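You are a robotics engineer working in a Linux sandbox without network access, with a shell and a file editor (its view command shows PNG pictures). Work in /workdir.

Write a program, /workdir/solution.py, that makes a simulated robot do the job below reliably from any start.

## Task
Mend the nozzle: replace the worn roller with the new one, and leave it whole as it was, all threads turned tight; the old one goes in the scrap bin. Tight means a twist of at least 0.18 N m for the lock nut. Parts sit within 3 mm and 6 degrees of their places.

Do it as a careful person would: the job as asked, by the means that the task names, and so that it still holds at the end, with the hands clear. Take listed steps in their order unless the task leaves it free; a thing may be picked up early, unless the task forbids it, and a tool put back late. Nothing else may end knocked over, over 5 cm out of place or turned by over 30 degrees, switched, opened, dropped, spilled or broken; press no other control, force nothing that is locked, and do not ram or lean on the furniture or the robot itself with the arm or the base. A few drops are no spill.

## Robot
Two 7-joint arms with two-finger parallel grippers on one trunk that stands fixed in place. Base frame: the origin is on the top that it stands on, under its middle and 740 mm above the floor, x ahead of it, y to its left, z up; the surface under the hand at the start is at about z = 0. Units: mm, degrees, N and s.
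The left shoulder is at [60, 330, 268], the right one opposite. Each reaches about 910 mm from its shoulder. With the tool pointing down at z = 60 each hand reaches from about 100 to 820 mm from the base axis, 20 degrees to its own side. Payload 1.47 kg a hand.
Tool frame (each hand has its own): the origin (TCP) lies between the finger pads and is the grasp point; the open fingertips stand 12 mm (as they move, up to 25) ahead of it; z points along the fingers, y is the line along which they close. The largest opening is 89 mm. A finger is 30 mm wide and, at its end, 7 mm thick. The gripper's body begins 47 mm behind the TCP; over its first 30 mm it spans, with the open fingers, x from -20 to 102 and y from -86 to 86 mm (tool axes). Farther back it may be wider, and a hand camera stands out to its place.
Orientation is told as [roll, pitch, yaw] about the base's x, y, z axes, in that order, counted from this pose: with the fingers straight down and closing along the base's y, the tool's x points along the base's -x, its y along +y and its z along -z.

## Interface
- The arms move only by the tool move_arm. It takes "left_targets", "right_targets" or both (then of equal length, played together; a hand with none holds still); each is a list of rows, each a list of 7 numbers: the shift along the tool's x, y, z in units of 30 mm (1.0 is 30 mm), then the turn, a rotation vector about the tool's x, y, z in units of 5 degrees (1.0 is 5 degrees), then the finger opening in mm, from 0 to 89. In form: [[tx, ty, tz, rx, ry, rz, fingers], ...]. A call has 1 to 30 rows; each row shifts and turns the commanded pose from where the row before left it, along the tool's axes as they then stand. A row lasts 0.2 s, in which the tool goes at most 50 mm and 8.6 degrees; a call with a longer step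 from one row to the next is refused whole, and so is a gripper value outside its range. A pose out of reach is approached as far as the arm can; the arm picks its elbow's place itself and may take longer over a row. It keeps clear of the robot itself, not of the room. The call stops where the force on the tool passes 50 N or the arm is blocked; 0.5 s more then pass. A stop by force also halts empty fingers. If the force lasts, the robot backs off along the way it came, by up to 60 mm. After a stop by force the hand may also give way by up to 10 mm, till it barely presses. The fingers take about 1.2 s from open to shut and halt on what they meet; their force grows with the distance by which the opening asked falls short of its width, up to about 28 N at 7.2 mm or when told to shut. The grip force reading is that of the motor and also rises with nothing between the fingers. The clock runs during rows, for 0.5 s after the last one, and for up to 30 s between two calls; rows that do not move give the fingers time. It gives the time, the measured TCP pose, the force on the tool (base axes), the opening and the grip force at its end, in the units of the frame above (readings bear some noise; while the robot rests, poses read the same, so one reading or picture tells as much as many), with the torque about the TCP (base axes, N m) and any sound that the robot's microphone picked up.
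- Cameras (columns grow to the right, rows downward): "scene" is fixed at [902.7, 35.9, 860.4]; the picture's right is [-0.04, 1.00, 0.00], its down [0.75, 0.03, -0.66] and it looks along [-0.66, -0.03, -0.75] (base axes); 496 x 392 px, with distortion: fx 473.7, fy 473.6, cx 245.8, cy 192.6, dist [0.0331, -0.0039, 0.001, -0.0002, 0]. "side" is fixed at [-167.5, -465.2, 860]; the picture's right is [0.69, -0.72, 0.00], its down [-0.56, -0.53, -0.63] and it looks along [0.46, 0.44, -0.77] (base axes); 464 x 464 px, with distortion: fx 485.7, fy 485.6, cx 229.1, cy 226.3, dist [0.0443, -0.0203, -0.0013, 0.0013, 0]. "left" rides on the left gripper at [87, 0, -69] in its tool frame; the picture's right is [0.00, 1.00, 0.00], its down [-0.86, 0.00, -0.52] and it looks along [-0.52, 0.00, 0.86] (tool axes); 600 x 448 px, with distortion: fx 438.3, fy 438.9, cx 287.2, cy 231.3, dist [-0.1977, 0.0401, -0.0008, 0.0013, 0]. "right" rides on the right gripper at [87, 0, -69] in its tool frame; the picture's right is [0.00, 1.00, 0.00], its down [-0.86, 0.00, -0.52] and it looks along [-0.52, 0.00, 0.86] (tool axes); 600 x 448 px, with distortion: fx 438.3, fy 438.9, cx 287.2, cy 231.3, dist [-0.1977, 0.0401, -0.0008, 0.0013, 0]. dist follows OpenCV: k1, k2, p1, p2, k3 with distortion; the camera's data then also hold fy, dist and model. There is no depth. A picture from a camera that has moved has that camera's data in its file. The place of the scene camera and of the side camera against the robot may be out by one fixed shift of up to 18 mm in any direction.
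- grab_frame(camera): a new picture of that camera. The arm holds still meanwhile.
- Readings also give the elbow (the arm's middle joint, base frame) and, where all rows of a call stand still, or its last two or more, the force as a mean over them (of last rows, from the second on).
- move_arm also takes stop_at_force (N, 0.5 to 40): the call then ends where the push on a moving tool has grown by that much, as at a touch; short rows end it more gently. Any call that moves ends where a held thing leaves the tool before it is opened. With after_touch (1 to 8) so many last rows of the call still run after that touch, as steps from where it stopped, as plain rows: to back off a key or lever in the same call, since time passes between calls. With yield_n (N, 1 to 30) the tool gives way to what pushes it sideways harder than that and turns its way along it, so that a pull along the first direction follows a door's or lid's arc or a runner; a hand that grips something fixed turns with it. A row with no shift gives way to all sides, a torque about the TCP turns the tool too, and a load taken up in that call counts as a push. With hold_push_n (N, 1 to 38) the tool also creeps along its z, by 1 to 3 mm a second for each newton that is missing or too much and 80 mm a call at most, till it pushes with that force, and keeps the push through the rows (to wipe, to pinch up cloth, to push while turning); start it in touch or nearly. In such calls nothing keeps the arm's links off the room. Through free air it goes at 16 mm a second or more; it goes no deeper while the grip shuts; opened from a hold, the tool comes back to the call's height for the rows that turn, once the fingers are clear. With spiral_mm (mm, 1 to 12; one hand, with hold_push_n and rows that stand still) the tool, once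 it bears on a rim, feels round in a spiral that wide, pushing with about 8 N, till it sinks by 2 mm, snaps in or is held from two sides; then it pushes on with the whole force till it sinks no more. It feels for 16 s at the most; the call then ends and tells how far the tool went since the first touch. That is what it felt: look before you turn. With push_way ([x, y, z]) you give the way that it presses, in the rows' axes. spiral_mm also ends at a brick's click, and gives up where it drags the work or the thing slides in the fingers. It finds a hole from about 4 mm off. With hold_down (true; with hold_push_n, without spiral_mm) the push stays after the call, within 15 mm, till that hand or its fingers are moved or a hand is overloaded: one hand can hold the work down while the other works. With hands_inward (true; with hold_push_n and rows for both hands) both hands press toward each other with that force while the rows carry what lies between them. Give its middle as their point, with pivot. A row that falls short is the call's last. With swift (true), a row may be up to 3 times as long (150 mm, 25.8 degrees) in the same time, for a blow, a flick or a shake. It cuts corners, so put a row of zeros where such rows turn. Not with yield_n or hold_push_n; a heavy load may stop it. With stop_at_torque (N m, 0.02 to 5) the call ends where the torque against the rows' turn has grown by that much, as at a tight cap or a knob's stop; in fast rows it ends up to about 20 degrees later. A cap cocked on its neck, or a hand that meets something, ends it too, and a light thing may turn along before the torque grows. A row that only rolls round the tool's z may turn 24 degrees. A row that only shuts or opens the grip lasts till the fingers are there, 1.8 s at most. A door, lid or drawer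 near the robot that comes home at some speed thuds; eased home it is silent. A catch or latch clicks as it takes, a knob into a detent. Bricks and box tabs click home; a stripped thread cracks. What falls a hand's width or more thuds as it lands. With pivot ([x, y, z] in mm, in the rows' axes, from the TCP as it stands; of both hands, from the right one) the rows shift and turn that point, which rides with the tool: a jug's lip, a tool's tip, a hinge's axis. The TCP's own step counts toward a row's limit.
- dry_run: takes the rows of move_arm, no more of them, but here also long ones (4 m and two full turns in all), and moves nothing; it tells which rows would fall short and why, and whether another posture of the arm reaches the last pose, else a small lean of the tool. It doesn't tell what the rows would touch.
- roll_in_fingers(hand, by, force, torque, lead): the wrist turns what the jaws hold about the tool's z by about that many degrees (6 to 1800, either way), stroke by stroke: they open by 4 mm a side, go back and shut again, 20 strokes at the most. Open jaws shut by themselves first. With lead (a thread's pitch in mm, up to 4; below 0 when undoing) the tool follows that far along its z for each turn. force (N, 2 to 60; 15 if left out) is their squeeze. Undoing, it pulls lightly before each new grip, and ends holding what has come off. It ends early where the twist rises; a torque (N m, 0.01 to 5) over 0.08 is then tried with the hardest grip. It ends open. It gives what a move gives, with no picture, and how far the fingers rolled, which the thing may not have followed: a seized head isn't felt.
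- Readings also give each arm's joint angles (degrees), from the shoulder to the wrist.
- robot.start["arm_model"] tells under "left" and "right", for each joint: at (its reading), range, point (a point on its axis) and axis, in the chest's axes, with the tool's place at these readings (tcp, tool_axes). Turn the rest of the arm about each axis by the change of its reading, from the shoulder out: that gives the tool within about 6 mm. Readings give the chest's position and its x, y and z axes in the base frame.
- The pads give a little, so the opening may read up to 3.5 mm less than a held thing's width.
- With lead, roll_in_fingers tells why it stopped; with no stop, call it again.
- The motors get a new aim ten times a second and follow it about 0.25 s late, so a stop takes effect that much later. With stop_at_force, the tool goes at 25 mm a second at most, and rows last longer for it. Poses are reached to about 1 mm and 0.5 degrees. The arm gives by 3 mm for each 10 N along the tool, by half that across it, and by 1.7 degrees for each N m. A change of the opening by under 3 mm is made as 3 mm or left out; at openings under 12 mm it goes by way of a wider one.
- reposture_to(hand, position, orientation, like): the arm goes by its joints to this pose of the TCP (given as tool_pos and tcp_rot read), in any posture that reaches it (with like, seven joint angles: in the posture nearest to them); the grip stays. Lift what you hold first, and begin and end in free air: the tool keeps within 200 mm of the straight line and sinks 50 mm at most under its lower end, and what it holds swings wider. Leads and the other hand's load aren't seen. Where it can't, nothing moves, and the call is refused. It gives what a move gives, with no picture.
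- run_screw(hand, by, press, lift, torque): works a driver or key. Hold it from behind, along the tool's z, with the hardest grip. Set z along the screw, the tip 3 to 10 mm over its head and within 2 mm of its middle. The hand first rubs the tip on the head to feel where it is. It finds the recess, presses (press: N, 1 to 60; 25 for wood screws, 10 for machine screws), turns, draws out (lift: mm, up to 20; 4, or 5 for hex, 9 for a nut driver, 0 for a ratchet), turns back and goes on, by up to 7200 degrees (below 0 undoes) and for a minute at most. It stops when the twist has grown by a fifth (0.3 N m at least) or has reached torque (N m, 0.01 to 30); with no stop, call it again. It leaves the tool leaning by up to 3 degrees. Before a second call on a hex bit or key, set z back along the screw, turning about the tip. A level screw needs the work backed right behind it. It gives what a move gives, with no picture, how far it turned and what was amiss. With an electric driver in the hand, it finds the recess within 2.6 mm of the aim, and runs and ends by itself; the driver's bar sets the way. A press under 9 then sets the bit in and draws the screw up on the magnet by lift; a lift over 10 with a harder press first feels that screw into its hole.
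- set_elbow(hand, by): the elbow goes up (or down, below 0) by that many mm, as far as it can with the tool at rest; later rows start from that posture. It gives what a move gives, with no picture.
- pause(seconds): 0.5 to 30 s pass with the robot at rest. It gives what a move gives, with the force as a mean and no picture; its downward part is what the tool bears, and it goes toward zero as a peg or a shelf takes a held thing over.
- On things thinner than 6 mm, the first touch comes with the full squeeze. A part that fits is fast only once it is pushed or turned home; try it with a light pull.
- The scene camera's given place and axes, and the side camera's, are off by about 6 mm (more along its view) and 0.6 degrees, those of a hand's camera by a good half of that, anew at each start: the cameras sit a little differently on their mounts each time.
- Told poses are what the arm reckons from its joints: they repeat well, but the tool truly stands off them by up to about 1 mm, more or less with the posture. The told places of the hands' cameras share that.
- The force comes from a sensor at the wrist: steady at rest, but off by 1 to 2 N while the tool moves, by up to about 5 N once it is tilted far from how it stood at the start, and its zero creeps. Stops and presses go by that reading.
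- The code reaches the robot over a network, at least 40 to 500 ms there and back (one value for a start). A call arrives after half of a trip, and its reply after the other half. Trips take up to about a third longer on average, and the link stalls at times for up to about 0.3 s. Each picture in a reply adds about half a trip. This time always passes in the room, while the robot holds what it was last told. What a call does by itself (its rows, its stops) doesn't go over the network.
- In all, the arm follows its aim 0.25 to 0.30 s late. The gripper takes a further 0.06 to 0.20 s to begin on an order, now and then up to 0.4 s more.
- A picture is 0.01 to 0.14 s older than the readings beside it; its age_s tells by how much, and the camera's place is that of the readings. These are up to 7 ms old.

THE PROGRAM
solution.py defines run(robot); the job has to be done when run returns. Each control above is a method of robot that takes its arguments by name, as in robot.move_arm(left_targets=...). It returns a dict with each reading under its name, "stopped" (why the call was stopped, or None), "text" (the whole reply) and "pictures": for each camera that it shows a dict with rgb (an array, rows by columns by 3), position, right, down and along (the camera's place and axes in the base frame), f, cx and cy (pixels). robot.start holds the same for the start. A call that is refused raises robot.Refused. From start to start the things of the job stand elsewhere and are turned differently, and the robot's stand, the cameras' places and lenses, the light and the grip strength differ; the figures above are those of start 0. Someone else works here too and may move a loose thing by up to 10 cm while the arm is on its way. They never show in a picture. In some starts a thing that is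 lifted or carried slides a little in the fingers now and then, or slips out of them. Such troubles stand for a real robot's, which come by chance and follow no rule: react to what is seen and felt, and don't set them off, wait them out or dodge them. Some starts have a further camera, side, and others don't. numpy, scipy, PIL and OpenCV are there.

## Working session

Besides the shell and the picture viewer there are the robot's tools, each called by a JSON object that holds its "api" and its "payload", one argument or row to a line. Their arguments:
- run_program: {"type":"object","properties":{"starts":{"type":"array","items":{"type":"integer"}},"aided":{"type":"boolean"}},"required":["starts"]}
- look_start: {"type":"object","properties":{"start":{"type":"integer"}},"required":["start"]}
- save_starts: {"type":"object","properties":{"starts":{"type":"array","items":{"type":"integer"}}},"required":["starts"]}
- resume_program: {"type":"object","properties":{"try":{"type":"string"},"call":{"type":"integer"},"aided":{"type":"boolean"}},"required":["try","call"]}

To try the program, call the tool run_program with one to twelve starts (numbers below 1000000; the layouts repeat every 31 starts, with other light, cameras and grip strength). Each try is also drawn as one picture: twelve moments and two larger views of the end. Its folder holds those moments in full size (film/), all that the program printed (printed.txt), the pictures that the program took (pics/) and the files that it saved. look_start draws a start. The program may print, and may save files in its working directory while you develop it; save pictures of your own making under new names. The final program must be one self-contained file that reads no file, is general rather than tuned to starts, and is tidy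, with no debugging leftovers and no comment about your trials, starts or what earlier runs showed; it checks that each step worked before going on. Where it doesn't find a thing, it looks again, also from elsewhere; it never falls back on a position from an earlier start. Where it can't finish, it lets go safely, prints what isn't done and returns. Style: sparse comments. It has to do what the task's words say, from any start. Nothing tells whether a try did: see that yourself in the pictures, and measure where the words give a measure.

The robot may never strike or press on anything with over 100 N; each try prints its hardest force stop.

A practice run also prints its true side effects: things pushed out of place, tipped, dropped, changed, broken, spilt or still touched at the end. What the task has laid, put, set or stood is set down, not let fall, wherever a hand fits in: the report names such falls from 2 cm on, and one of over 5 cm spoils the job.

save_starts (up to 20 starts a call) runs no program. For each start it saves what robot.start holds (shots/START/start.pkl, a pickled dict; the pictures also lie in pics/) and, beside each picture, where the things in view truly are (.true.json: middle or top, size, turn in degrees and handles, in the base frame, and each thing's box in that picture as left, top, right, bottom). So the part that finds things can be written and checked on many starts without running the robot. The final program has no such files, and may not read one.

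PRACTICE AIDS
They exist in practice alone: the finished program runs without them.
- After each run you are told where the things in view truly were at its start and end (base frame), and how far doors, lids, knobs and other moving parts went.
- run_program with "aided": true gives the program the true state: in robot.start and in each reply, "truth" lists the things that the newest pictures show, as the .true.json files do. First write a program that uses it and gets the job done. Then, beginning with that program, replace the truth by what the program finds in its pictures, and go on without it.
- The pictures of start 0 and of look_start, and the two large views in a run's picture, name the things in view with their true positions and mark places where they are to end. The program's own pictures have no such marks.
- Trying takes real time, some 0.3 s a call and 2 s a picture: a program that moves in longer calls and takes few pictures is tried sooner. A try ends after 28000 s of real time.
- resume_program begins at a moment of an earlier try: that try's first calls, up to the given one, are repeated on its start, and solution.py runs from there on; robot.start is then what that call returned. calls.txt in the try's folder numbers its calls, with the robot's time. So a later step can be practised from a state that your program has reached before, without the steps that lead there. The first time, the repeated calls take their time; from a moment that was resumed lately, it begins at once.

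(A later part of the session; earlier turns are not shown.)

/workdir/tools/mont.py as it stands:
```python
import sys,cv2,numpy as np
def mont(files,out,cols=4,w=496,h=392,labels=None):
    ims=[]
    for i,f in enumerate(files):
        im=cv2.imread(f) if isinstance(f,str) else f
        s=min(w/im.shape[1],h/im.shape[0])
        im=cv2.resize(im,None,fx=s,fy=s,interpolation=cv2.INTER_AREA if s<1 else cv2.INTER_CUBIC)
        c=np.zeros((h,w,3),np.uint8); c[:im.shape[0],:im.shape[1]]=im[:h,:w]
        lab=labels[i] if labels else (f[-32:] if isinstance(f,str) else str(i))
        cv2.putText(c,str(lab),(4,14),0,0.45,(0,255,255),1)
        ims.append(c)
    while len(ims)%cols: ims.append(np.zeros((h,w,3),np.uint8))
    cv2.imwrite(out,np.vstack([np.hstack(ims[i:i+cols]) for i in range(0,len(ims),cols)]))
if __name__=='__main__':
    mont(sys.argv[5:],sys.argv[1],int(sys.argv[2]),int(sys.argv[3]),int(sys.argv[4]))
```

```bash
cd /workdir && sed -n 295,455p src/job.py
```

```text
        place, score = fit([view], part.shape, part.place, (3, 3, 3, 0.01, 0.01, 1))
        log("hover", part.name, place[:3, 3] - part.place[:3, 3], score)  #D
        if score < 0.45 or apart(place, part.place) > 6:
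            raise Setback(f"the {part.name} has moved")
        camera = view.frame[2, 3]
        part.place = view.nearer(place, (camera - part.place[2, 3]) / (camera - place[2, 3]))

    def pick(self, hand, part, grip, opening, short=3.0):
        self.failed_grips.append(part.place @ grip)
        self.approach(hand, part, grip, opening)
        goal = part.place @ grip
        if hand.move(goal, step=3, stop_at_force=4):
            hand.move(raised(hand.aim, 0.7))
        log("pick", part.name, hand, goal[2, 3])  #D
        if hand.tool[2, 3] > goal[2, 3] + short:
            raise Setback(f"the fingers can't get at the {part.name}")
        self.take(hand, part)
        self.failed_grips.clear()

    def take(self, hand, part):
        hand.close_on(part.name, *part.widths)
        centred = pose(y=(inv(hand.tool) @ part.place)[1, 3])
        hand.load, hand.grip = part, inv(part.place) @ hand.tool @ centred

    def check_grip(self, hand, shape, slack):
        """Looks whether the load has slid or tipped in the fingers, and allows for it."""
        view = hand.snap()
        fits = []
        for tip in (0, -10, 10, -20, 20):
            guess = view.tool @ pose(z=18, pitch=tip) @ pose(z=-18) @ inv(hand.grip)
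            place, score = fit([view], shape, guess, slack, (30, 16, 8, 4, 2))
            log("held", hand.load.name, hand.grip @ inv(view.tool) @ place, score)  #D
            fits.append((score - 0.08 * bool(tip), place))
            if fits[-1][0] > 0.4:
                break
        score, place = max(fits, key=lambda f: f[0])
        if score < 0.27:
            raise Setback(f"the {hand.load.name} doesn't sit right in the fingers")
        slid = hand.grip @ inv(view.tool) @ place
        if np.linalg.norm(slid[:3, 3]) > 2.5 or np.linalg.norm(turn_of(slid)) > 1.5:
            hand.grip = inv(place) @ view.tool
        return view

    def ways_down(self, hand, spot):
        """The poses that the load may take on a spot, each with a penalty."""
        part = hand.load
        if part in self.nuts and lean(part.place) > FALLEN:
            return self.ways_upright(hand, spot)
        step = 360 if part is self.plate else 15 if part in self.nuts else 180
        goals = [spot @ pose(yaw=yaw) for yaw in range(0, 360, step)]
        return [(goal, abs(hand.wrist_turn(goal @ hand.grip)[0] - hand.wrist_turn(hand.aim)[0]) / 90) for goal in goals]

    def ways_upright(self, hand, spot):
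        """Slants from which a fallen nut settles nearer to upright. The arm tilts best sideways, far from the trunk."""
        ways = []
        for yaw, slant in itertools.product(range(0, 360, 30), (0, 13, 46, 90, 103, 180)):
            goal = at_height(spot, nut_height(slant)) @ pose(yaw=yaw, pitch=-slant)
            tool = goal @ hand.grip
            tilt = lean(tool @ DOWN)
            if tilt < 70:
                wrist = tool @ pose(z=-WRIST)
                awkward = abs(abs(hand.wrist_turn(tool)[0] - 180) - 75) / 20 + max(280 - wrist[0, 3], 0) / 8
                next_grip = self.cost(hand, goal @ stray_nut_grip(slant), 36, hand.load, 15) if slant > FALLEN else 0
                ways.append((goal, slant / 5 + next_grip + awkward * (0.3 + tilt / 60)))
        return ways

    def park(self, hand, stray=False):
        """Sets the load down on a free spot nearby."""
        part, margin = hand.load, 16 if stray else 8
        for _ in range(3):
            ways = [(self.cost(hand, goal @ hand.grip, hand.bite + 7, part, margin) + penalty + far, goal, spot)
                    for spot, far in self.spots(part) for goal, penalty in self.ways_down(hand, spot)]
            _, goal, spot = min(ways, key=lambda way: way[0])
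            if stray:
                hand.carry_then_tilt(goal, part.stands + BIN_Z + 8)
            else:
                hand.carry(goal, self.headroom(hand, goal))
            gap = hand.lower(goal)
            log("park", part.name, gap, hand, goal, lean(hand.tool @ DOWN), np.array(hand.read("joint angles")))  #D
            if gap < 10:
                return hand.release()
            self.blocked.append((spot, (*np.multiply(part.room, 0.5), 99)))
        raise Setback(f"the {part.name} can't be put down")

    def headroom(self, hand, goal):
        """The height at which the load clears the bin or, for a nut that stays close by, the nozzle."""
        close_by = hand.load in self.nuts and max(apart(hand.held, self.nozzle), apart(goal, self.nozzle)) < 200
        return hand.load.stands + (PLATE_Z if close_by else BIN_Z) + 7

    def recover(self):
        """Leaves both hands empty and above the work."""
        for hand in self.hands.values():
            if hand.load and hand.holds:
                with contextlib.suppress(*self.troubles):
                    self.park(hand, stray=hand.load in self.nuts)
            if hand.load and hand.holds:
                hand.move(at_height(hand.aim, 28), step=4, stop_at_force=4)
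            if hand.load:
                hand.load.place, hand.load = at_height(hand.held, min(hand.held[2, 3], hand.load.stands + 20)), None
            if hand.opening == 0:
                hand.fingers(min(hand.width + 7, 89))
            if hand.aim[2, 3] < CLEAR_Z:
                hand.move(at_height(hand.aim, CLEAR_Z), step=5, stop_at_force=15)

    # ---- the nuts

    def stud(self, side, at=None):
        frame = self.nozzle @ pose(0, side * STUD_Y)
        return frame if at is None else pose(*at[:2, 3], 0, heading(frame))

    def on_stud(self, nut, side):
        return apart(nut.place, self.stud(side)) < 5 and nut.place[2, 3] < NUT_LOOSE + 3

    def retake(self, hand, stud, yaw):
        """Opens, swings back above the plate's step and takes the nut afresh."""
        grip = stud @ pose(z=STROKE_Z, yaw=yaw) @ pose(-5) @ DOWN
        back = (hand.wrist_turn(hand.aim)[0] - hand.wrist_turn(grip)[0]) / 8
        rows = [[0] * 6, [0] * 6, [0, 0, hand.aim[2, 3] - STROKE_Z - 11, 0, 0, 0], [0] * 6]
        rows += [[0, 0, 0, 0, 0, back]] * 8 * (abs(back) > 1)
        if hand.play([row + [31] for row in rows], pivot=[-5, 0, 0]):
            raise Setback("the hand was held up over the lock nut")
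        hand.go(grip, step=6)
        hand.close_on("lock nut", 22, 28)

    def turn(self, hand, angle, rows, sink=0.0, rest=0, **options):
        return hand.play([[0, 0, sink / rows, 0, 0, angle / rows, 0]] * rows + [[0] * 7] * rest,
                         pivot=[-5, 0, 0], **options)

    def reach_nut(self, hand, nut, side, yaw):
        nut.place = at_height(self.stud(side, nut.place), nut.place[2, 3])
        self.approach(hand, nut, pose(yaw=yaw) @ NUT_GRIP, 33)
        stud = self.stud(side, nut.place)
        hand.move(stud @ pose(z=STROKE_Z + 1, yaw=yaw) @ pose(-5) @ DOWN, step=3, stop_at_force=4)
        if hand.tool[2, 3] > STROKE_Z + 4:
            raise Setback("the fingers can't get at the lock nut")
        hand.close_on(nut.name, *nut.widths)
        return stud

    def unscrew(self, hand, nut, side):
        stud = self.reach_nut(hand, nut, side, 90)
        strokes = round(2 * (NUT_LOOSE - nut.place[2, 3]))
        for stroke in range(26):
            if self.turn(hand, -180, 8, -0.5):
                raise Setback("the hand was held up while undoing the lock nut")
            if stroke >= strokes:
                nut.place = at_height(stud, NUT_LOOSE + 0.5)
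                grip = inv(nut.place) @ hand.tool
                free = not hand.move(raised(hand.aim, 5), step=0.7, stop_at_force=3)
                log("pull", stroke, hand)  #D
                if free:
                    hand.load, hand.grip = nut, grip
                    return
            self.retake(hand, stud, 90)
        raise Setback("the lock nut won't come off")

    def pick_nut(self, hand, nut):
        nut.place = pose(*nut.place[:3, 3])
        grips = [(pose(yaw=yaw) @ NUT_GRIP, abs(wrapped(yaw - 270)) / 90) for yaw in range(0, 360, 15)]
        self.pick(hand, nut, self.best_grip(hand, nut, grips, 36), 36)
        hand.grip = pose(yaw=-heading(hand.grip)) @ hand.grip
```

```bash
cd /workdir && cat src/vision.py src/parts.py
```

```text
# ---------------------------------------------------------------- pictures

LIGHT, RED, BLUE, TAN = np.array([[1 / 3, 1 / 3, 1 / 3], [1, -1, 0], [-1, 0, 1], [-0.7, 2, -0.6]])
CAMERA = pose(87, 0, -69, pitch=-31.1) @ pose(yaw=90)


class Eye:
    """A hand camera: its told place on the tool, its measured offset from that, and its white balance."""

    def __init__(self, told=CAMERA):
        self.told, self.mount, self.gain = told, np.eye(4), None


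def camera_frame(picture):
    left, _, right = np.linalg.svd(np.array([picture[k] for k in ("right", "down", "along")], float).T)
    frame = pose(*picture["position"])
    frame[:3, :3] = left @ right
    return frame


def shares(rgb):
    return np.moveaxis(rgb / (rgb.sum(2, keepdims=True) + 30), 2, 0)


class View:
    def __init__(self, picture, eye):
        self.eye, self.told = eye, camera_frame(picture)
        self.lens = np.array([[picture["f"], 0, picture["cx"]], [0, picture["fy"], picture["cy"]], [0, 0, 1]])
        self.dist = np.array(picture["dist"], float)
        rgb = cv2.GaussianBlur(np.asarray(picture["rgb"], np.float32), (0, 0), 0.8)
        if eye.gain is None:
            lit = rgb[(rgb.min(2) > 45) & (rgb.max(2) < 240)]
            eye.gain = 1 / np.median(lit / lit.mean(1, keepdims=True), axis=0)
        self.rgb = rgb * eye.gain

    @property
    def frame(self):
        return self.told @ self.eye.mount

    @property
    def tool(self):
        """The tool pose that goes with this picture."""
        return self.told @ inv(self.eye.told)

    def project(self, points):
        local = apply(inv(self.frame), points)
        depth = np.maximum(local[:, 2], 1.0)
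        x, y = np.clip(local[:, 0] / depth, -1.3, 1.3), np.clip(local[:, 1] / depth, -1.3, 1.3)
        k1, k2, p1, p2, k3 = self.dist
        r = x * x + y * y
        radial = 1 + r * (k1 + r * (k2 + r * k3))
        bent = np.c_[x * radial + 2 * p1 * x * y + p2 * (r + 2 * x * x),
                     y * radial + p1 * (r + 2 * y * y) + 2 * p2 * x * y]
        return bent * np.diag(self.lens)[:2] + self.lens[:2, 2]

    def inside(self, pixels, margin=2):
        return ((pixels >= margin) & (pixels < np.array(self.rgb.shape[1::-1]) - 1 - margin)).all(-1)

    def rays(self, pixels):
        flat = cv2.undistortPointsIter(np.asarray(pixels, float).reshape(-1, 1, 2), self.lens, self.dist,
                                       None, None, (cv2.TERM_CRITERIA_COUNT, 20, 0)).reshape(-1, 2)
        return np.c_[flat, np.ones(len(flat))] @ self.frame[:3, :3].T

    def onto(self, pixels, z):
        rays, origin = self.rays(pixels), self.frame[:3, 3]
        return origin + rays * ((z - origin[2]) / np.minimum(rays[:, 2], -0.05))[:, None]

    @property
    def red(self):
        r, g, b = shares(self.rgb)
        return (r - g > 0.17) & (g - b < 0.07)

    @property
    def blue(self):
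        r, g, b = shares(self.rgb)
        return (b - r > 0.16) & (b - g > 0.06)

    def tan(self, least):
        r, g, b = shares(cv2.GaussianBlur(self.rgb, (0, 0), 1.2))
        mask = (g - b > least) & (g - b < 0.05) & (r - g < 0.08)
        return cv2.morphologyEx(mask.astype(np.uint8), cv2.MORPH_OPEN, np.ones((9, 9), np.uint8))

    def blobs(self, mask, z, bridge=1):
        """Outlines laid onto a height, as (place with y along the length, length, width)."""
        mask = cv2.morphologyEx(mask.astype(np.uint8), cv2.MORPH_CLOSE, np.ones((bridge, bridge), np.uint8))
        found = []
        for contour in cv2.findContours(mask, cv2.RETR_EXTERNAL, cv2.CHAIN_APPROX_NONE)[0]:
            if len(contour) >= 20:
                middle, size, angle = cv2.minAreaRect(self.onto(contour, z)[:, :2].astype(np.float32))
                found.append((pose(*middle, z, angle - 90 * (size[0] > size[1])), max(size), min(size)))
        return found

    def nearer(self, place, share):
        """The place slid along its line of sight to that share of its distance."""
        return pose(*(share - 1) * (place[:3, 3] - self.frame[:3, 3])) @ place


# ---------------------------------------------------------------- edge models
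# An edge sample is a point, its tangent, a point within the shape and the colour that is stronger within.

def line(start, end, within, colour, spacing=4.0):
    start, end = np.array(start, float), np.array(end, float)
    length = np.linalg.norm(end - start)
    count = max(2, round(length / spacing))
    points = start + np.outer((np.arange(count) + 1) / (count + 1), end - start)
    return np.c_[points, np.tile(np.r_[(end - start) / length, within, colour], (count, 1))]


def rectangle(x0, x1, y0, y1, z, colour):
    corners = [(x0, y0, z), (x1, y0, z), (x1, y1, z), (x0, y1, z)]
    within = np.mean(corners, axis=0)
    return np.vstack([line(corners[i - 1], corners[i], within, colour, 4.0 if i % 2 == 0 else 2.0) for i in range(4)])


def brinks(camera, x0, x1, y0, y1, z, colour, hollow=False):
    """Those sides of a top's or a hole's outline that hide their own wall from the camera."""
    edges = rectangle(x0, x1, y0, y1, z, colour)
    outward = np.cross(edges[:, 3:6], [0, 0, -1 if hollow else 1])
    return edges[((camera - edges[:, :3]) * outward).sum(1) < 0.15 * (camera[2] - z)]


def arc(middle, radius, within, colour, facing=0.0, half=math.pi, count=24):
    angles = facing + half * np.linspace(-1, 1, count + 2)[1:-1]
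    out = np.c_[np.cos(angles), np.sin(angles), np.zeros(count)]
    return np.c_[middle + radius * out, -out[:, 1], out[:, 0], out[:, 2], np.tile(np.r_[within, colour], (count, 1))]


def cylinder(camera, radius, low, high, colour, spacing=4.0, faces=True):
    """The outline of a cylinder along z as seen from the camera, with or without its end faces."""
    facing = math.atan2(camera[1], camera[0])
    seen = math.acos(min(radius / max(math.hypot(*camera[:2]), 1e-6), 1.0))
    within = (0, 0, (low + high) / 2)
    edges = []
    for end, z in ((-1, low), (1, high)):
        middle = np.array([0, 0, z])
        if faces and end * (camera[2] - z) > 0:
            edges.append(arc(middle, radius, middle, colour, facing + math.pi, math.pi - seen))
        elif seen:
            edges.append(arc(middle, radius, within, colour, facing, seen, 16))
        if seen:
            x, y = radius * math.cos(facing + end * seen), radius * math.sin(facing + end * seen)
            edges.append(line((x, y, low), (x, y, high), within, colour, spacing))
    return np.vstack(edges)


def beside(edges, camera, radius, low, high):
    """The samples whose lines of sight pass by a cylinder along z."""
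    sight = edges[:, :3] - camera
    ends = np.sort((np.array([low, high]) - camera[2]) / (sight[:, 2:] + 1e-9), axis=1)
    nearest = np.clip(-(sight[:, :2] @ camera[:2]) / ((sight[:, :2] ** 2).sum(1) + 1e-9), *ends.T)
    return edges[np.linalg.norm(camera[:2] + nearest[:, None] * sight[:, :2], axis=1) > radius]


def match(view, place, edges, reach):
    """Seeks each sample's edge across its direction. Gives points, normals, offsets and the count in view."""
    points = apply(place, edges[:, :3])
    pixels = view.project(points)
    keep = view.inside(pixels, 4)
    if not keep.any():
        return np.zeros((0, 3)), np.zeros((0, 2)), np.zeros(0), 0
    edges, points, pixels = edges[keep], points[keep], pixels[keep]
    along = view.project(apply(place, edges[:, :3] + 0.2 * edges[:, 3:6])) - pixels
    normals = along[:, ::-1] * [1, -1] / (np.linalg.norm(along, axis=1, keepdims=True) + 1e-9)
    normals *= np.sign(((pixels - view.project(apply(place, edges[:, 6:9]))) * normals).sum(1))[:, None]
    steps = np.arange(-reach - 2, reach + 3)
    probes = (pixels[:, None] + steps[None, :, None] * normals[:, None]).astype(np.float32)
    colours = cv2.remap(view.rgb, probes, None, cv2.INTER_LINEAR, borderMode=cv2.BORDER_REPLICATE)
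    profile = (colours * edges[:, None, 9:]).sum(2)
    fall = (profile[:, :-2] - profile[:, 2:]) / 2
    before, here, after = fall[:, :-2], fall[:, 1:-1], fall[:, 2:]
    peaks = np.where((here >= before) & (here >= after), here, 0)
    best = np.argmax(peaks * np.exp(-0.5 * (steps[2:-2] / reach) ** 2), axis=1)
    before, here, after, peak = (a[np.arange(len(best)), best] for a in (before, here, after, peaks))
    offsets = best - reach + 0.5 * (after - before) / np.maximum(2 * here - before - after, 1e-6)
    good = peak > 4.0
    return points[good], normals[good], ((pixels * normals).sum(1) + offsets)[good], len(points)


def fit(views, shape, place, slack, reaches=(10, 6, 3, 2), calibrate=False):
    """Moves a shape (and with calibrate the camera's mount) onto its edges in the views.

    slack is the expected error of the place along and about its own axes. Gives the place and the
    share of samples in view that found their edge.
    """
    start, eye = place, views[0].eye
    slack = np.r_[slack, [6, 6, 12, 1, 1, 1] if calibrate else []]
    change, score = np.zeros(len(slack)), 0.0
    mount = eye.mount

    def misses(change, matches):
        if calibrate:
            eye.mount = mount @ step_pose(change[6:])
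        moved = start @ step_pose(change[:6]) @ inv(place)
        return np.concatenate([(view.project(apply(moved, points)) * normals).sum(1) - offsets
                               for view, (points, normals, offsets, _) in zip(views, matches)])

    for reach in reaches:
        matches = [match(v, place, shape(apply(inv(place), v.frame[:3, 3])), reach) for v in views]
        if sum(len(m[0]) for m in matches) < 12:
            return place, 0.0
        for _ in range(4):
            miss = misses(change, matches)
            slopes = np.array([misses(change + 0.01 * unit, matches) - miss for unit in np.eye(len(slack))]).T / 0.01
            weights = 0.25 / (1 + (miss / (0.25 * reach)) ** 2)
            change = change - np.linalg.solve(slopes.T @ (slopes * weights[:, None]) + np.diag(slack ** -2.0),
                                              slopes.T @ (miss * weights) + change / slack ** 2)
        score = (np.abs(misses(change, matches)) < 1.5).sum() / sum(m[3] for m in matches)
        place = start @ step_pose(change[:6])
    return place, score


# ---------------------------------------------------------------- the parts
# Nozzle and plate share a frame: origin on the table under the tab, x toward the neck, y along the roller.

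STUD_Y, STUD_TOP, DECK_Z, SHELF_Z, RIM_Z, PLATE_Z = 76.0, 47.5, 34.0, 37.0, 52.0, 55.0
WHEEL, BOSS = (12.5, -5.5, 5.5), (6.1, -12.1, -5.5)
NUT_STANDS, NUT_SEATED, NUT_LOOSE = 12.1, 49.1, 55.0
SEAT = pose(-68.0, 0, 36.0)
DRUM_RADIUS, DRUM_HALF, ROLLER_HALF, TUFT_RADIUS, TUFT_TWIST = 19.0, 99.5, 115.5, 21.3, 1.385
BIN_X, BIN_Y, BIN_Z, BIN_FLOOR = 70.0, 145.0, 70.0, 8.0
ALONG_Y = pose(roll=-90)
FLAT, LEVEL, FREE = (4, 4, 0.01, 0.01, 0.01, 3), (8, 8, 8, 6, 0.01, 6), (8, 8, 8, 6, 6, 6)

STRIPS = np.vstack([rectangle(-41.9, -31, y, y + 65, PLATE_Z + 0.3, RED) for y in (-95.1, 30.1)])
HOLES = np.vstack([arc((0, y, SHELF_Z), 3.8, (0, y, SHELF_Z), -LIGHT) for y in (-STUD_Y, STUD_Y)])


def plate_shape(camera):
    return np.vstack([STRIPS, brinks(camera, -87.9, -48.2, -102, 102, PLATE_Z, -LIGHT, hollow=True)])


def held_plate_shape(_camera):
    return np.vstack([STRIPS, HOLES])


def shell_shape(camera):
    edges = brinks(camera, -106.5, -29.7, -124, 124, RIM_Z, -BLUE)
    return edges[edges[:, 0] < -30]


def stud_shape(camera):
    return cylinder(camera, 2.9, SHELF_Z - 0.5, STUD_TOP, -BLUE, 1.5)


def bin_shape(camera):
    return brinks(camera, -BIN_X, BIN_X, -BIN_Y, BIN_Y, BIN_Z, RED)


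def nut_shape(camera):
    edges = [beside(cylinder(camera, *one, BLUE, 2.5), camera, *other) for one, other in ((WHEEL, BOSS), (BOSS, WHEEL))]
    if abs(camera[2]) > 0.5 * np.linalg.norm(camera):
        face = np.array([0, 0, WHEEL[2] if camera[2] > 0 else BOSS[1]])
        edges.append(arc(face, 3.1, face, -BLUE))
    return np.vstack(edges)


def drum_shape(camera, colour=BLUE):
    edges = cylinder(apply(inv(ALONG_Y), camera), DRUM_RADIUS, -DRUM_HALF, DRUM_HALF, colour, faces=False)
    edges[:, :9] = apply(ALONG_Y, edges[:, :9].reshape(-1, 3)).reshape(-1, 9)
    return edges


def worn_shape(camera):
    return drum_shape(camera, TAN)


def nut_height(slant):
    """How high the wheel's middle is when the nut touches the table at that slant."""
    sine, cosine = math.sin(math.radians(slant)), math.cos(math.radians(slant))
    return max(radius * sine - z * cosine for radius, *ends in (WHEEL, BOSS) for z in ends)


def at_hand(place, farthest):
    return 30 < place[0, 3] < farthest and abs(place[1, 3]) < 760


def best_fit(view, shape, guesses, slack, least):
    place, score = max((fit([view], shape, guess, slack) for guess in guesses), key=lambda f: f[1], default=(None, 0))
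    return [place] if score > least else []


def find_plate(view):
    strips = [place for place, length, width in view.blobs(view.red, 40) if 50 < length < 80 and width < 18]
    guesses = []
    for one, other in itertools.permutations(strips, 2):
        x, y, _ = other[:3, 3] - one[:3, 3]
        if 105 < math.hypot(x, y) < 145:
            middle = pose(*(one[:3, 3] + other[:3, 3]) / 2, math.degrees(math.atan2(-x, y)))
            guesses.append(view.nearer(middle, 125.2 / math.hypot(x, y)) @ pose(36.5, 0, -PLATE_Z))
    plates = best_fit(view, plate_shape, guesses, FREE, 0.6)
    flat = [plate @ pose(-50, 0, PLATE_Z) @ pose(pitch=math.degrees(plate[2, 0])) @ pose(50, 0, -PLATE_Z)
            for plate in plates if abs(plate[2, 0]) < 0.1]
    return best_fit(view, plate_shape, flat, LEVEL, 0.6) or plates


def find_bin(view):
    guesses = [at_height(place, 0) for place, length, width in view.blobs(view.red, BIN_Z, 5)
               if length > 1.8 * BIN_Y and width > 1.7 * BIN_X]
    return best_fit(view, bin_shape, guesses, (10, 10, 0.01, 0.01, 0.01, 5), 0.5)


def find_nuts(view):
    turns = [pose(), pose(pitch=180)] + [pose(yaw=yaw, pitch=90) for yaw in range(0, 360, 45)]
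    nuts = []
    for place, length, width in view.blobs(view.blue, 30):
        if 14 < width < 38 and length < 62 and at_hand(place, 770):
            for guess in [place] if length < 40 else [place @ pose(y=end * (length - 27) / 2) for end in (-1, 1)]:
                nuts += (best_fit(view, nut_shape, [guess], (5, 5, 20, 2, 2, 1), 0.9)
                         or best_fit(view, nut_shape, [guess @ turn for turn in turns], (12, 12, 12, 12, 12, 12), 0.6))
    return nuts


def fit_nut(views, middle):
    """Tries all the ways that a nut can lie. Flat on the table, only one way up fits at its own height."""
    turns = [(0, 0), (0, 180), *itertools.product(range(0, 360, 45), (44, 90, 136))]
    place, score = max((fit(views, nut_shape, pose(*middle, *turn), FREE) for turn in turns),
                       key=lambda f: f[1] + 0.05 * (lean(f[0]) < 15))
    if place[2, 3] > 16 or 30 < lean(place) < 150:
        return place, score
    guesses = [pose(*place[:2, 3], nut_height(slant), pitch=slant) for slant in (0, 180)]
    return max((fit(views, nut_shape, guess, (8, 8, 0.5, 0.5, 0.5, 0.5)) for guess in guesses), key=lambda f: f[1])


def find_leaflet(view, nozzle):
    """The middle of the leaflet's foot, from the two near corners of its warm white paper."""
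    r, _, b = shares(cv2.GaussianBlur(view.rgb, (0, 0), 1.5))
    paper = (r - b > 0.02) & (view.rgb.mean(2) > 60)
    paper = cv2.morphologyEx(paper.astype(np.uint8), cv2.MORPH_OPEN, np.ones((7, 7), np.uint8))
    points = view.onto(np.argwhere(paper)[:, ::-1], 0) if paper.any() else np.zeros((0, 3))
    points = points[(np.abs(apply(inv(nozzle), points)[:, :2] - [180, 0]) < [120, 480]).all(1)]
    if not len(points):
        return []
    right, left = (points[np.argmin(points @ [1, slope, 0])] for slope in (0.6, -0.6))
    x, y, _ = left - right
    return [pose(*(left + right) / 2, math.degrees(math.atan2(-x, y)))] * bool(390 < math.hypot(x, y) < 450)


def find_roller(view, masks, shape):
    """An outline that is too wide has something lying against one of its sides."""
    guesses = [view.nearer(place @ pose(side * (width - 42) / 2), share)
               for mask in masks for place, length, width in view.blobs(mask, 30, 11)
               if 150 < length < 290 and 25 < width < 80 and at_hand(place, 505)
               for side in ((0, -1, 1) if width > 48 else (0,)) for share in (1, 2.1 * DRUM_HALF / length)]
    return best_fit(view, shape, guesses, (8, 8, 15, 10, 0.01, 6), 0.5)


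def find_new_roller(view):
    return find_roller(view, [view.blue], drum_shape)


def find_worn_roller(view):
    return find_roller(view, [view.tan(least) for least in (0.005, 0.011, 0.017)], worn_shape)


def squared(view, roller):
    """The roller's place turned about its axis to be square to its end blocks, going by its four tuft rows."""
    around, along = np.meshgrid(np.radians(np.arange(-180, 180, 3.0)), np.arange(-90, 90, 1.0))
    around, along = around.ravel(), along.ravel()
    normals = np.c_[np.sin(around), 0 * along, np.cos(around)]
    points = TUFT_RADIUS * normals + np.outer(along, [0, 1, 0])
    sight = apply(inv(roller), view.frame[:3, 3]) - points
    pixels = view.project(apply(roller, points))
    seen = view.inside(pixels) & ((sight * normals).sum(1) > 0.6 * np.linalg.norm(sight, axis=1))
    r, g, b = view.rgb[tuple(pixels[seen].round().astype(int).T[::-1])].T
    weights = np.clip((r + g) / 2 - b + 20, 0, None) * (g > 50)
    phase = weights @ np.exp(4j * (around - np.radians(TUFT_TWIST * along))[seen])
    return roller @ pose(pitch=np.angle(phase, deg=True) / 4)


# ---------------------------------------------------------------- room on the table

TABLE_X, TABLE_Y, CELL = (60, 460), (-560, 560), 4
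CELLS = np.mgrid[TABLE_X[0]:TABLE_X[1]:CELL, TABLE_Y[0]:TABLE_Y[1]:CELL, 0:1].reshape(3, -1).T
CELL_ROWS = len(range(*TABLE_X, CELL))


def bare_table(view):
    """For each cell, whether it is seen as part of a wide, plain, grey area."""
    rgb = cv2.GaussianBlur(view.rgb, (0, 0), 1.0) + 20
    light = np.log(rgb.mean(2))
    plain = (np.hypot(*np.gradient(light)) < 0.022) & (np.ptp(rgb, axis=2) < 0.25 * rgb.mean(2)) & (light > 3.9)
    _, labels, stats, _ = cv2.connectedComponentsWithStats(
        cv2.morphologyEx(plain.astype(np.uint8), cv2.MORPH_OPEN, np.ones((7, 7), np.uint8)), connectivity=4)
    wide = (stats[:, cv2.CC_STAT_AREA] > 0.06 * plain.size)[labels] & (labels > 0)
    pixels = view.project(CELLS)
    bare = view.inside(pixels)
    bare[bare] = wide[tuple(pixels[bare].round().astype(int).T[::-1])]
    return bare
```

```bash
cd /workdir && cat src/motion.py src/hand.py; cat tools/sub.py tools/build.sh; ls runs | tail -30
```

```text
"""Replaces the worn roller of the nozzle: lock nuts and sole plate off, rollers swapped, all put back tight."""
import contextlib
import itertools
import math

import cv2
import numpy as np
from scipy.spatial.transform import Rotation

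DOWN = np.diag([-1.0, 1.0, -1.0, 1.0])
TIME_LIMIT, TRIES = 3000, 14
SHOULDERS = {"left": (60, 330), "right": (60, -330)}


def pose(x=0.0, y=0.0, z=0.0, yaw=0.0, pitch=0.0, roll=0.0):
    frame = np.eye(4)
    frame[:3, :3] = Rotation.from_euler("xyz", [roll, pitch, yaw], degrees=True).as_matrix()
    frame[:3, 3] = x, y, z
    return frame


def inv(frame):
    return np.linalg.inv(frame)


def apply(frame, points):
    return np.asarray(points, float) @ frame[:3, :3].T + frame[:3, 3]


def heading(frame):
    return math.degrees(math.atan2(-frame[0, 1], frame[1, 1]))


def lean(frame):
    return math.degrees(math.acos(np.clip(frame[2, 2], -1, 1)))


def apart(one, other):
    return math.hypot(*(one[:2, 3] - other[:2, 3]))


def turn_of(frame):
    return Rotation.from_matrix(frame[:3, :3]).as_rotvec(degrees=True)


def step_pose(six):
    frame = np.eye(4)
    frame[:3, :3] = Rotation.from_rotvec(six[3:], degrees=True).as_matrix()
    frame[:3, 3] = six[:3]
    return frame


def raised(frame, by):
    return pose(z=by) @ frame


def at_height(frame, z):
    return raised(frame, z - frame[2, 3])


def wrapped(angle, period=360):
    return (angle + period / 2) % period - period / 2


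class OutOfTime(Exception):
    pass


class Setback(Exception):
    """A try at a step went wrong; the step can be taken up again."""


class Arm:
    """One arm; `aim` tracks the commanded tool pose that the rows are relative to."""

    def __init__(self, robot, name):
        self.robot, self.name = robot, name
        self.reply = robot.start
        self.deadline = robot.start["t"] + TIME_LIMIT
        self.aim, self.adrift = self.tool, False
        self.opening = 0.0 if self.read("grasp_force") > 5 else min(self.width, 89.0)

    def read(self, key):
        return self.reply[f"{self.name}_{key}"]

    @property
    def tool(self):
        roll, pitch, yaw = self.read("tcp_rot")
        return pose(*self.read("tool_pos"), yaw, pitch, roll) @ DOWN

    @property
    def width(self):
        return self.read("grip_width")

    @property
    def force(self):
        return np.array(self.reply.get(f"{self.name}_mean force", self.read("ft_force")), float)

    def wrist_turn(self, frame):
        """Heading counted from the wrist's end stop, and the bearing of that stop."""
        x, y = SHOULDERS[self.name]
        stop = math.degrees(math.atan2(frame[1, 3] - y, frame[0, 3] - x))
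        return (heading(frame) - stop) % 360, stop

    def path(self, goal, step, turn):
        """Poses from the aim to the goal, wide of the arm's base and turning the way that the wrist allows."""
        start = self.aim
        joint = self.read("joint angles")[6]
        wound = (180 + joint if self.name == "left" else 180 - joint) + self.wrist_turn(start)[1]
        yaw0 = wound + wrapped(heading(start) - wound)
        yaw1 = sum(self.wrist_turn(goal))
        shift = goal[:3, 3] - start[:3, 3]
        if abs(wrapped(yaw1 - yaw0)) < 5 and np.linalg.norm(shift[:2]) < 50:
            yaw1 = yaw0 + wrapped(yaw1 - yaw0)
        lean0 = pose(yaw=-yaw0) @ start
        lean = turn_of(inv(lean0) @ pose(yaw=-yaw1) @ goal)
        base = np.array(SHOULDERS[self.name])
        closest = min(np.linalg.norm(start[:2, 3] - base), np.linalg.norm(goal[:2, 3] - base), 240)
        line = start[:3, 3] + np.outer(np.linspace(0, 1, 41), shift)
        out = line[:, :2] - base
        line[:, :2] = base + out * np.maximum(closest / np.linalg.norm(out, axis=1, keepdims=True), 1)
        way = np.r_[0, np.cumsum(np.linalg.norm(np.diff(line, axis=0), axis=1) + 1e-9)]
        count = max(math.ceil(way[-1] / step), math.ceil((abs(yaw1 - yaw0) + np.linalg.norm(lean)) / turn))
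        frames = [start]
        for share in np.arange(1, count + 1) / count:
            frame = pose(yaw=yaw0 + share * (yaw1 - yaw0)) @ lean0 @ step_pose([0, 0, 0, *(share * lean)])
            frame[:3, 3] = [np.interp(share * way[-1], way, axis) for axis in line.T]
            frames.append(frame)
        return frames

    def play(self, rows, **options):
        """Runs rows of (mm, degrees, opening); true if they were stopped or fell short."""
        if self.reply["t"] > self.deadline:
            raise OutOfTime
        scaled = [[float(v) for v in np.divide(row, [30, 30, 30, 5, 5, 5, 1])] for row in rows]
        self.reply = self.robot.move_arm(**{f"{self.name}_targets": scaled}, **options)
        self.opening = rows[-1][6]
        pivot = pose(*options.get("pivot", (0, 0, 0)))
        before = self.aim
        for row in rows:
            self.aim = self.aim @ pivot @ step_pose(row[:6]) @ inv(pivot)
        miss = inv(self.aim) @ self.tool
        miss = np.r_[miss[:3, 3], turn_of(miss)]
        short = np.linalg.norm(miss[:3]) > 6 or np.linalg.norm(miss[3:]) > 4
        if self.reply["stopped"] or "hold_push_n" in options or short:
            self.aim = self.tool
        elif np.linalg.norm(self.force) < 4:
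            far = np.linalg.norm(self.aim[:3, 3] - before[:3, 3]) > 60 or np.linalg.norm(miss[:3]) > 1.5
            self.aim = self.aim @ step_pose(miss * (0.7 if far else 0.25))
        return bool(self.reply["stopped"]) or (short and "hold_push_n" not in options)

    def reposture(self, position, orientation, like):
        self.adrift = False
        self.reply = self.robot.reposture_to(hand=self.name, position=position, orientation=orientation, like=like)
        self.aim = self.tool

    def move(self, *goals, opening=None, step=45.0, turn=8.0, rest=0, **options):
        if self.adrift:  # a spiral that runs out leaves the commanded pose off the true one
            self.reposture(raised(self.tool, 1)[:3, 3].tolist(), self.read("tcp_rot"), self.read("joint angles"))
            log("rebased", self)  #D
        opening = self.opening if opening is None else opening
        for goal in goals:
            frames = self.path(goal, step, turn)
            steps = [inv(a) @ b for a, b in zip(frames, frames[1:])]
            rows = [[*s[:3, 3], *turn_of(s), opening] for s in steps] + [[0] * 6 + [opening]] * rest
            for first in range(0, len(rows), 30):
                if self.play(rows[first:first + 30], **options):
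                    return True
        return False

    def fingers(self, opening):
        self.play([[0] * 6 + [opening]] * 3)
        return self.width


# ---------------------------------------------------------------- the hands

CLEAR_Z, HOVER, REACH, WRIST = 125.0, 70.0, 660.0, 247.0
LEAFLET_X, LEAFLET_CLEAR_Z = 440.0, 300.0
EASY_POSTURE = [-34, -35, 0, 130, 0, 85, -34]


def outlook(target, distance, yaw, pitch):
    """The tool pose from which the hand's camera has the target in the middle."""
    frame = pose(yaw=yaw, pitch=pitch) @ DOWN
    return pose(*(target[:3, 3] - (frame @ CAMERA @ pose(z=distance))[:3, 3])) @ frame


def outline(opening):
    """Points on the outside of the gripper, in the tool frame."""
    half = opening / 2
    finger = [(x, half + y, 25) for x in (-15.5, -8, 0, 8, 15.5) for y in (0, 7)]
    finger += [(x, half + y, z) for x in (-7, 7) for y, z in ((14.6, 17), (22, -5), (34, -20))]
    body = [(x, y, -47) for x in (-20, 20, 60, 102) for y in (0, 25)] + [(0, half + 42, -47), (115, 25, -80)]
    body += [(-20, 0, -75), (-20, 45, -75), (-42, 0, -100), (-25, 50, -100)]
    body += [(x, y, z) for x, y in ((-50, 0), (-35, 40), (0, 55), (60, 30)) for z in (-130, -165, -200)]
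    points = np.array(finger + body, float)
    return np.vstack([points, points * [1, -1, 1]])


class Hand(Arm):
    def __init__(self, robot, name):
        super().__init__(robot, name)
        x, y = SHOULDERS[name]
        self.eye = Eye(inv(self.tool) @ camera_frame(robot.start["pictures"][name]))
        self.rest = pose(x + 240, 1.5 * y, 350, 180) @ DOWN
        self.load, self.grip, self.bite, self.stuck = None, None, 0.0, False

    def snap(self):
        return View(self.robot.grab_frame(camera=self.name)["pictures"][self.name], self.eye)

    def stretch(self, frame):
        return apart(frame, pose(*SHOULDERS[self.name]))

    def strain(self, frame):
        """Zero for a pose that the arm takes easily; grows beyond its reach or its joints' ranges."""
        wrist = frame @ pose(z=-WRIST)
        span = math.hypot(self.stretch(wrist) - 76, wrist[2, 3] - 268)
        return (max(abs(self.wrist_turn(frame)[0] - 180) - 155, 0) + max(lean(frame @ DOWN) - 62, 0)
                + max(self.stretch(frame) - REACH, span - 640, 0)
                + max(200 - self.stretch(frame @ pose(z=-150)), 165 - span, 0) / 5)

    def go(self, *goals, **options):
        if self.move(*goals, **options):
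            log("heldup", self, goals[-1], np.array(self.read("joint angles")))  #D
            self.stuck = not self.reply["stopped"]
            raise Setback(f"the {self.name} hand was held up ({self.reply['stopped'] or 'out of reach'})")

    def travel(self, goal, over=CLEAR_Z, **options):
        """Up, across and down."""
        if max(self.aim[0, 3], goal[0, 3]) > LEAFLET_X:
            over = max(over, LEAFLET_CLEAR_Z)
        if self.aim[2, 3] < (CLEAR_Z - 15 if self.stuck else over - 3):
            self.go(at_height(self.aim, over))
        self.unwind()
        self.raise_elbow()
        self.go(*[at_height(goal, over)] * bool(goal[2, 3] < over - 3), goal, **options)

    def unwind(self, limit=110):
        """Brings an arm that has wound itself up back to an easy posture."""
        if self.stuck or abs(self.read("joint angles")[2]) > limit:
            log("unwind", self, np.array(self.read("joint angles")))  #D
            self.move(self.rest)
            self.stuck = False
            self.reposture(self.rest[:3, 3].tolist(), [0, 0, 180], EASY_POSTURE)

    def raise_elbow(self):
        elbow = np.array(self.read("elbow"))[:2] - SHOULDERS[self.name]
        x, y = self.aim[:2, 3] - SHOULDERS[self.name]
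        if abs(x * elbow[1] - y * elbow[0]) > 140 * math.hypot(x, y):
            log("elbow", self, np.array(self.read("elbow")), np.array(self.read("joint angles")))  #D
            self.reply = self.robot.set_elbow(hand=self.name, by=200)
            self.aim = self.tool

    def stand_by(self):
        if np.linalg.norm(self.rest[:3, 3] - self.aim[:3, 3]) > 20:
            self.travel(self.rest, opening=89)

    def close_on(self, name, least, most):
        height = self.tool[2, 3]
        self.bite = self.fingers(0)
        if not least < self.bite < most:
            raise Setback(f"the fingers missed the {name}")
        if self.tool[2, 3] > height + 3.5:
            raise Setback(f"the {name} is wedged under the fingers")

    @property
    def holds(self):
        return self.opening == 0 and self.width > max(self.bite - 8, 4)

    @property
    def held(self):
        """Where the load is."""
        return self.tool @ inv(self.grip)

    def bear(self, goal, **options):
        """Moves the load to the goal; true if it touched something."""
        stopped = self.move(goal @ self.grip, **options)
        if not self.holds:
            log("slip", self, self.reply["stopped"])  #D
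            raise Setback(f"the {self.load.name} slipped out of the fingers")
        return stopped

    def lift(self, over):
        here = self.aim @ inv(self.grip)
        if here[2, 3] < over - 3 and self.bear(at_height(here, over), step=5, stop_at_force=self.load.tug):
            raise Setback(f"the {self.load.name} is caught")

    def carry(self, goal, over):
        """Lifts the load, gives it the goal's tilt and takes it across to above the goal."""
        self.lift(over)
        tool = goal @ self.grip
        tilted = pose(yaw=heading(self.aim) - heading(tool)) @ tool @ inv(self.grip)
        tilted[:3, 3] = *(self.aim @ inv(self.grip))[:2, 3], over
        if 2 < np.linalg.norm(turn_of(inv(self.held) @ tilted)) < 40:
            self.convey(tilted, over)
        self.convey(goal, over)

    def carry_then_tilt(self, goal, over):
        """Takes the load away from the leaflet, across with the tool upright, and tilts it above the goal."""
        self.lift(over)
        here = self.aim @ inv(self.grip)
        if here[0, 3] > LEAFLET_X:
            self.convey(pose(x=LEAFLET_X - 40 - here[0, 3]) @ here, over, stop_at_force=6)
        for yaw in (self.wrist_turn(self.aim)[0] + self.wrist_turn(goal)[1], heading(goal @ self.grip)):
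            upright = pose(yaw=yaw) @ DOWN @ inv(self.grip)
            self.convey(pose(*goal[:3, 3] - upright[:3, 3]) @ upright, over)
        self.convey(goal, over, stop_at_force=10)

    def convey(self, place, over, **options):
        if self.bear(at_height(place, over), step=self.load.pace, turn=7, **options):
            log("convey", self, np.array(self.read("joint angles")), self.reply["stopped"])  #D
            raise Setback(f"the {self.load.name} was held up on its way")

    def lower(self, goal, force=3.0):
        """Lowers the load till it touches; gives its height above the goal."""
        gap = self.held[2, 3] - goal[2, 3]
        self.bear(raised(goal, gap), step=10, turn=3)
        self.bear(raised(goal, -5), step=max(2.0, (gap + 6) / 30), stop_at_force=force)
        return self.held[2, 3] - goal[2, 3]

    def slide_on(self, goal):
        """Lowers the plate; where it lands on the rim or the studs, slides it round in short steps till it sinks."""
        gap = self.lower(goal, 3.5)
        log("plate", gap, self)  #D
        angles = np.sqrt(9.5 * np.arange(50))
        spiral = 0.19 * np.c_[0.7 * angles * np.cos(angles), angles * np.sin(angles), 0 * angles]
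        for step in np.diff(spiral, axis=0) @ goal[:3, :3].T:
            if gap < 9:
                break
            self.play([[*(step @ self.aim[:3, :3]), 0, 0, 0, 0]] + [[0] * 7] * 2, hold_push_n=4)
            gap = self.held[2, 3] - goal[2, 3]
            log("slide", gap, self)  #D
        if 4 < gap < 9:
            gap = self.lower(at_height(self.held, goal[2, 3]), 6)
        return gap <= 4

    def thread_on(self, goal):
        """Lowers the nut onto its stud, and seeks that in a spiral where it lands beside."""
        gap = self.lower(goal, 3.5)
        log("set", gap, self)  #D
        if gap > 3:
            self.adrift = not self.play([[0] * 7] * 10, hold_push_n=6, spiral_mm=4)
            log("spiral", self.held[2, 3] - goal[2, 3], self)  #D
        return self.held[2, 3] < goal[2, 3] + 3

    def release(self):
        spare = 6
        if self.load:
            spare, self.load.place, self.load = self.load.spare, self.held, None
        self.fingers(min(self.width + spare, 89))
        self.go(self.aim @ pose(z=-35), step=12)
def sub(f,a,b):
    f='/workdir/src/'+f+'.py';s=open(f).read();assert s.count(a)==1,(a,s.count(a));open(f,'w').write(s.replace(a,b))
def block(f,start,end,new):
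    f='/workdir/src/'+f+'.py';s=open(f).read();assert s.count(start)==1,(start,s.count(start));i=s.index(start);j=s.index(end,i+1) if end else len(s);open(f,'w').write(s[:i]+new+s[j:])
#!/bin/bash
# build.sh dev [extra files] | final
cd /workdir
if [ "$1" = final ]; then cat src/{motion,vision,parts,hand,job}.py | grep -v '#D$' > solution.py
else shift; cat src/{motion,vision,parts,hand,job}.py tools/log.py "$@" > solution.py; fi
python3 -m py_compile solution.py && wc -l solution.py
042_start70
042_start71
042_start72
043_start109
043_start73
043_start74
043_start75
043_start76
043_start78
043_start79
043_start80
043_start81
043_start87
043_start89
043_start93
044_start76
045_start76
046_start76
047_start102
047_start107
047_start77
047_start82
047_start83
047_start84
047_start85
047_start86
047_start88
047_start90
047_start91
047_start92
```

```bash
cd /workdir && cat tools/log.py tools/lib.py | head -120; ls runs/047_start107 runs/047_start107/pics | head -40; cat runs/047_start107/printed.txt
```

```text
def log(*items):
    out = []
    j = lambda v, n=1: " ".join("%g" % round(float(x), n) for x in np.ravel(v))
    for item in items:
        if isinstance(item, Hand):
            out.append(f"[{item.name[0]} t{item.reply['t']:.0f} p {j(item.read('tool_pos'))} F {j(item.force, 0)} T {j(item.read('torque'), 2)} w{item.width}{' STOP' if item.reply['stopped'] else ''}]")
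        elif isinstance(item, View):
            continue
        elif isinstance(item, np.ndarray) and item.shape == (4, 4):
            out.append(f"<{j(item[:3, 3])} / {j(Rotation.from_matrix(item[:3, :3]).as_euler('xyz', degrees=True))}>")
        elif isinstance(item, np.ndarray):
            out.append(f"({j(item)})")
        elif isinstance(item, (float, np.floating)):
            out.append("%g" % round(item, 2))
        else:
            out.append(str(item))
    with open("log.txt", "a") as f:
        f.write(" ".join(out) + "\n")


import builtins, warnings
warnings.simplefilter("ignore")
def print(*a):
    log("!!", *a)
    builtins.print(*a)


import pickle
CALLS = [0]
class Counting:
    def __init__(self, robot): self._r = robot
    def __getattr__(self, k):
        v = getattr(self._r, k)
        if k in ("start", "Refused") or not callable(v): return v
        def f(*a, **kw):
            CALLS[0] += 1
            return v(*a, **kw)
        return f
def mark(job, name):
    log("==", name, max(h.reply["t"] for h in job.hands.values()), "call", CALLS[0])
    pickle.dump(dict(nozzle=job.nozzle, bare=np.packbits(job.bare), blocked=job.blocked, leaflet=job.leaflet, parts=[(p.place, None) for p in job.parts],
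                     eyes={n: (h.eye.mount, h.eye.gain) for n, h in job.hands.items()}), open(f"state_{CALLS[0]}.pkl", "wb"))
def restore(robot, data):
    start = dict(robot.pause(seconds=0.5))
    start["pictures"] = {n: robot.grab_frame(camera=n)["pictures"][n] for n in SHOULDERS}
    robot.start = start
    s = pickle.loads(data); job = Job(robot)
    job.nozzle, job.bare, job.blocked = s["nozzle"], np.unpackbits(s["bare"])[:len(CELLS)].astype(bool), s["blocked"]
    job.leaflet = s.get("leaflet") or leaflet_boxes(job.nozzle @ pose(115), 900, 500)
    for p, (a, b) in zip(job.parts, s["parts"]): p.place = a
    for n, h in job.hands.items(): h.eye.mount, h.eye.gain = s["eyes"][n]
    return job
_run = run
def run(robot):
    _run(Counting(robot))
import pickle,sys,os,glob,json
for f in ['motion','vision','parts','hand','job']: exec(open('/workdir/src/%s.py'%f).read())
np.set_printoptions(precision=2,suppress=True,linewidth=160)
def loadp(f):
    if f.endswith('.pkl'): return pickle.load(open(f,'rb'))
    p=json.load(open(f[:-4]+'.json'));p['rgb']=cv2.imread(f)[...,::-1].copy();return p
def V(f,eye): 
    p=loadp(f);v=View(p,eye);v.pic=p;return v
def six(T): return np.r_[T[:3,3],Rotation.from_matrix(T[:3,:3]).as_euler('xyz',degrees=True)]
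def tr(v,name): return [t for t in v.pic['truth'] if t['name']==name and 'centre' in t]
def draw(v,items,s=1.5,gam=1):
    im=cv2.resize(np.clip(v.rgb[...,::-1],0,255).astype(np.uint8),None,fx=s,fy=s,interpolation=cv2.INTER_CUBIC)
    for place,shape in items:
        e=shape(apply(inv(place),v.frame[:3,3]))
        for u in v.project(apply(place,e[:,:3])):
            cv2.circle(im,tuple(np.round(((u+.5)*s-.5)*16).astype(int).tolist()),16,(0,255,0),-1,cv2.LINE_AA,4)
    return im
sys.path.insert(0,'/workdir/tools')
from mont import mont
STARTS=[1,3,8,9,13,17,26,28,2,5,23,7]
import re
def eyes_of(run):
    """Eyes with the last logged calibration of a run."""
    eyes={'left':Eye(),'right':Eye()}
    for h in eyes:
        V(sorted(f for f in glob.glob(f'{run}/pics/*_{h}.png') if not f.split('/')[-1].startswith('000'))[0],eyes[h])
        l=[l for l in open(run+'/log.txt') if l.startswith('cal '+h)][-1]
        n=[float(x) for x in re.findall(r'-?[\d.]+',l.split('<')[-1])]
        eyes[h].mount=pose(*n[:3],n[5],n[4],n[3])
    return eyes
def views_of(run):
    eyes=eyes_of(run);out=[]
    for f in sorted(glob.glob(f'{run}/pics/*.png'),key=lambda f:int(f.split('/')[-1].split('_')[0])):
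        h=f.split('_')[-1][:-4]
        if h in eyes and not f.split('/')[-1].startswith('000'): out.append((f,eyes[h]))
    return out
def eyes2(run):
    eyes=eyes_of(run)
    return eyes
runs/047_start107:
calls.txt
film
film.png
pics
printed.txt
solution.py

runs/047_start107/pics:
000_left.json
000_left.png
000_right.json
000_right.png
000_scene.json
000_scene.png
000_side.json
000_side.png
007_right.json
007_right.png
012_left.json
012_left.png
014_left.json
014_left.png
017_left.json
017_left.png
019_left.json
019_left.png
022_left.json
022_left.png
024_left.json
024_left.png
026_left.json
026_left.png
030_right.json
030_right.png
033_right.json
033_right.png
035_right.json
035_right.png
039_right.json
Setback: the new roller slipped out of the fingers.
Not done: tightening the right lock nut, tightening the left lock nut.
```

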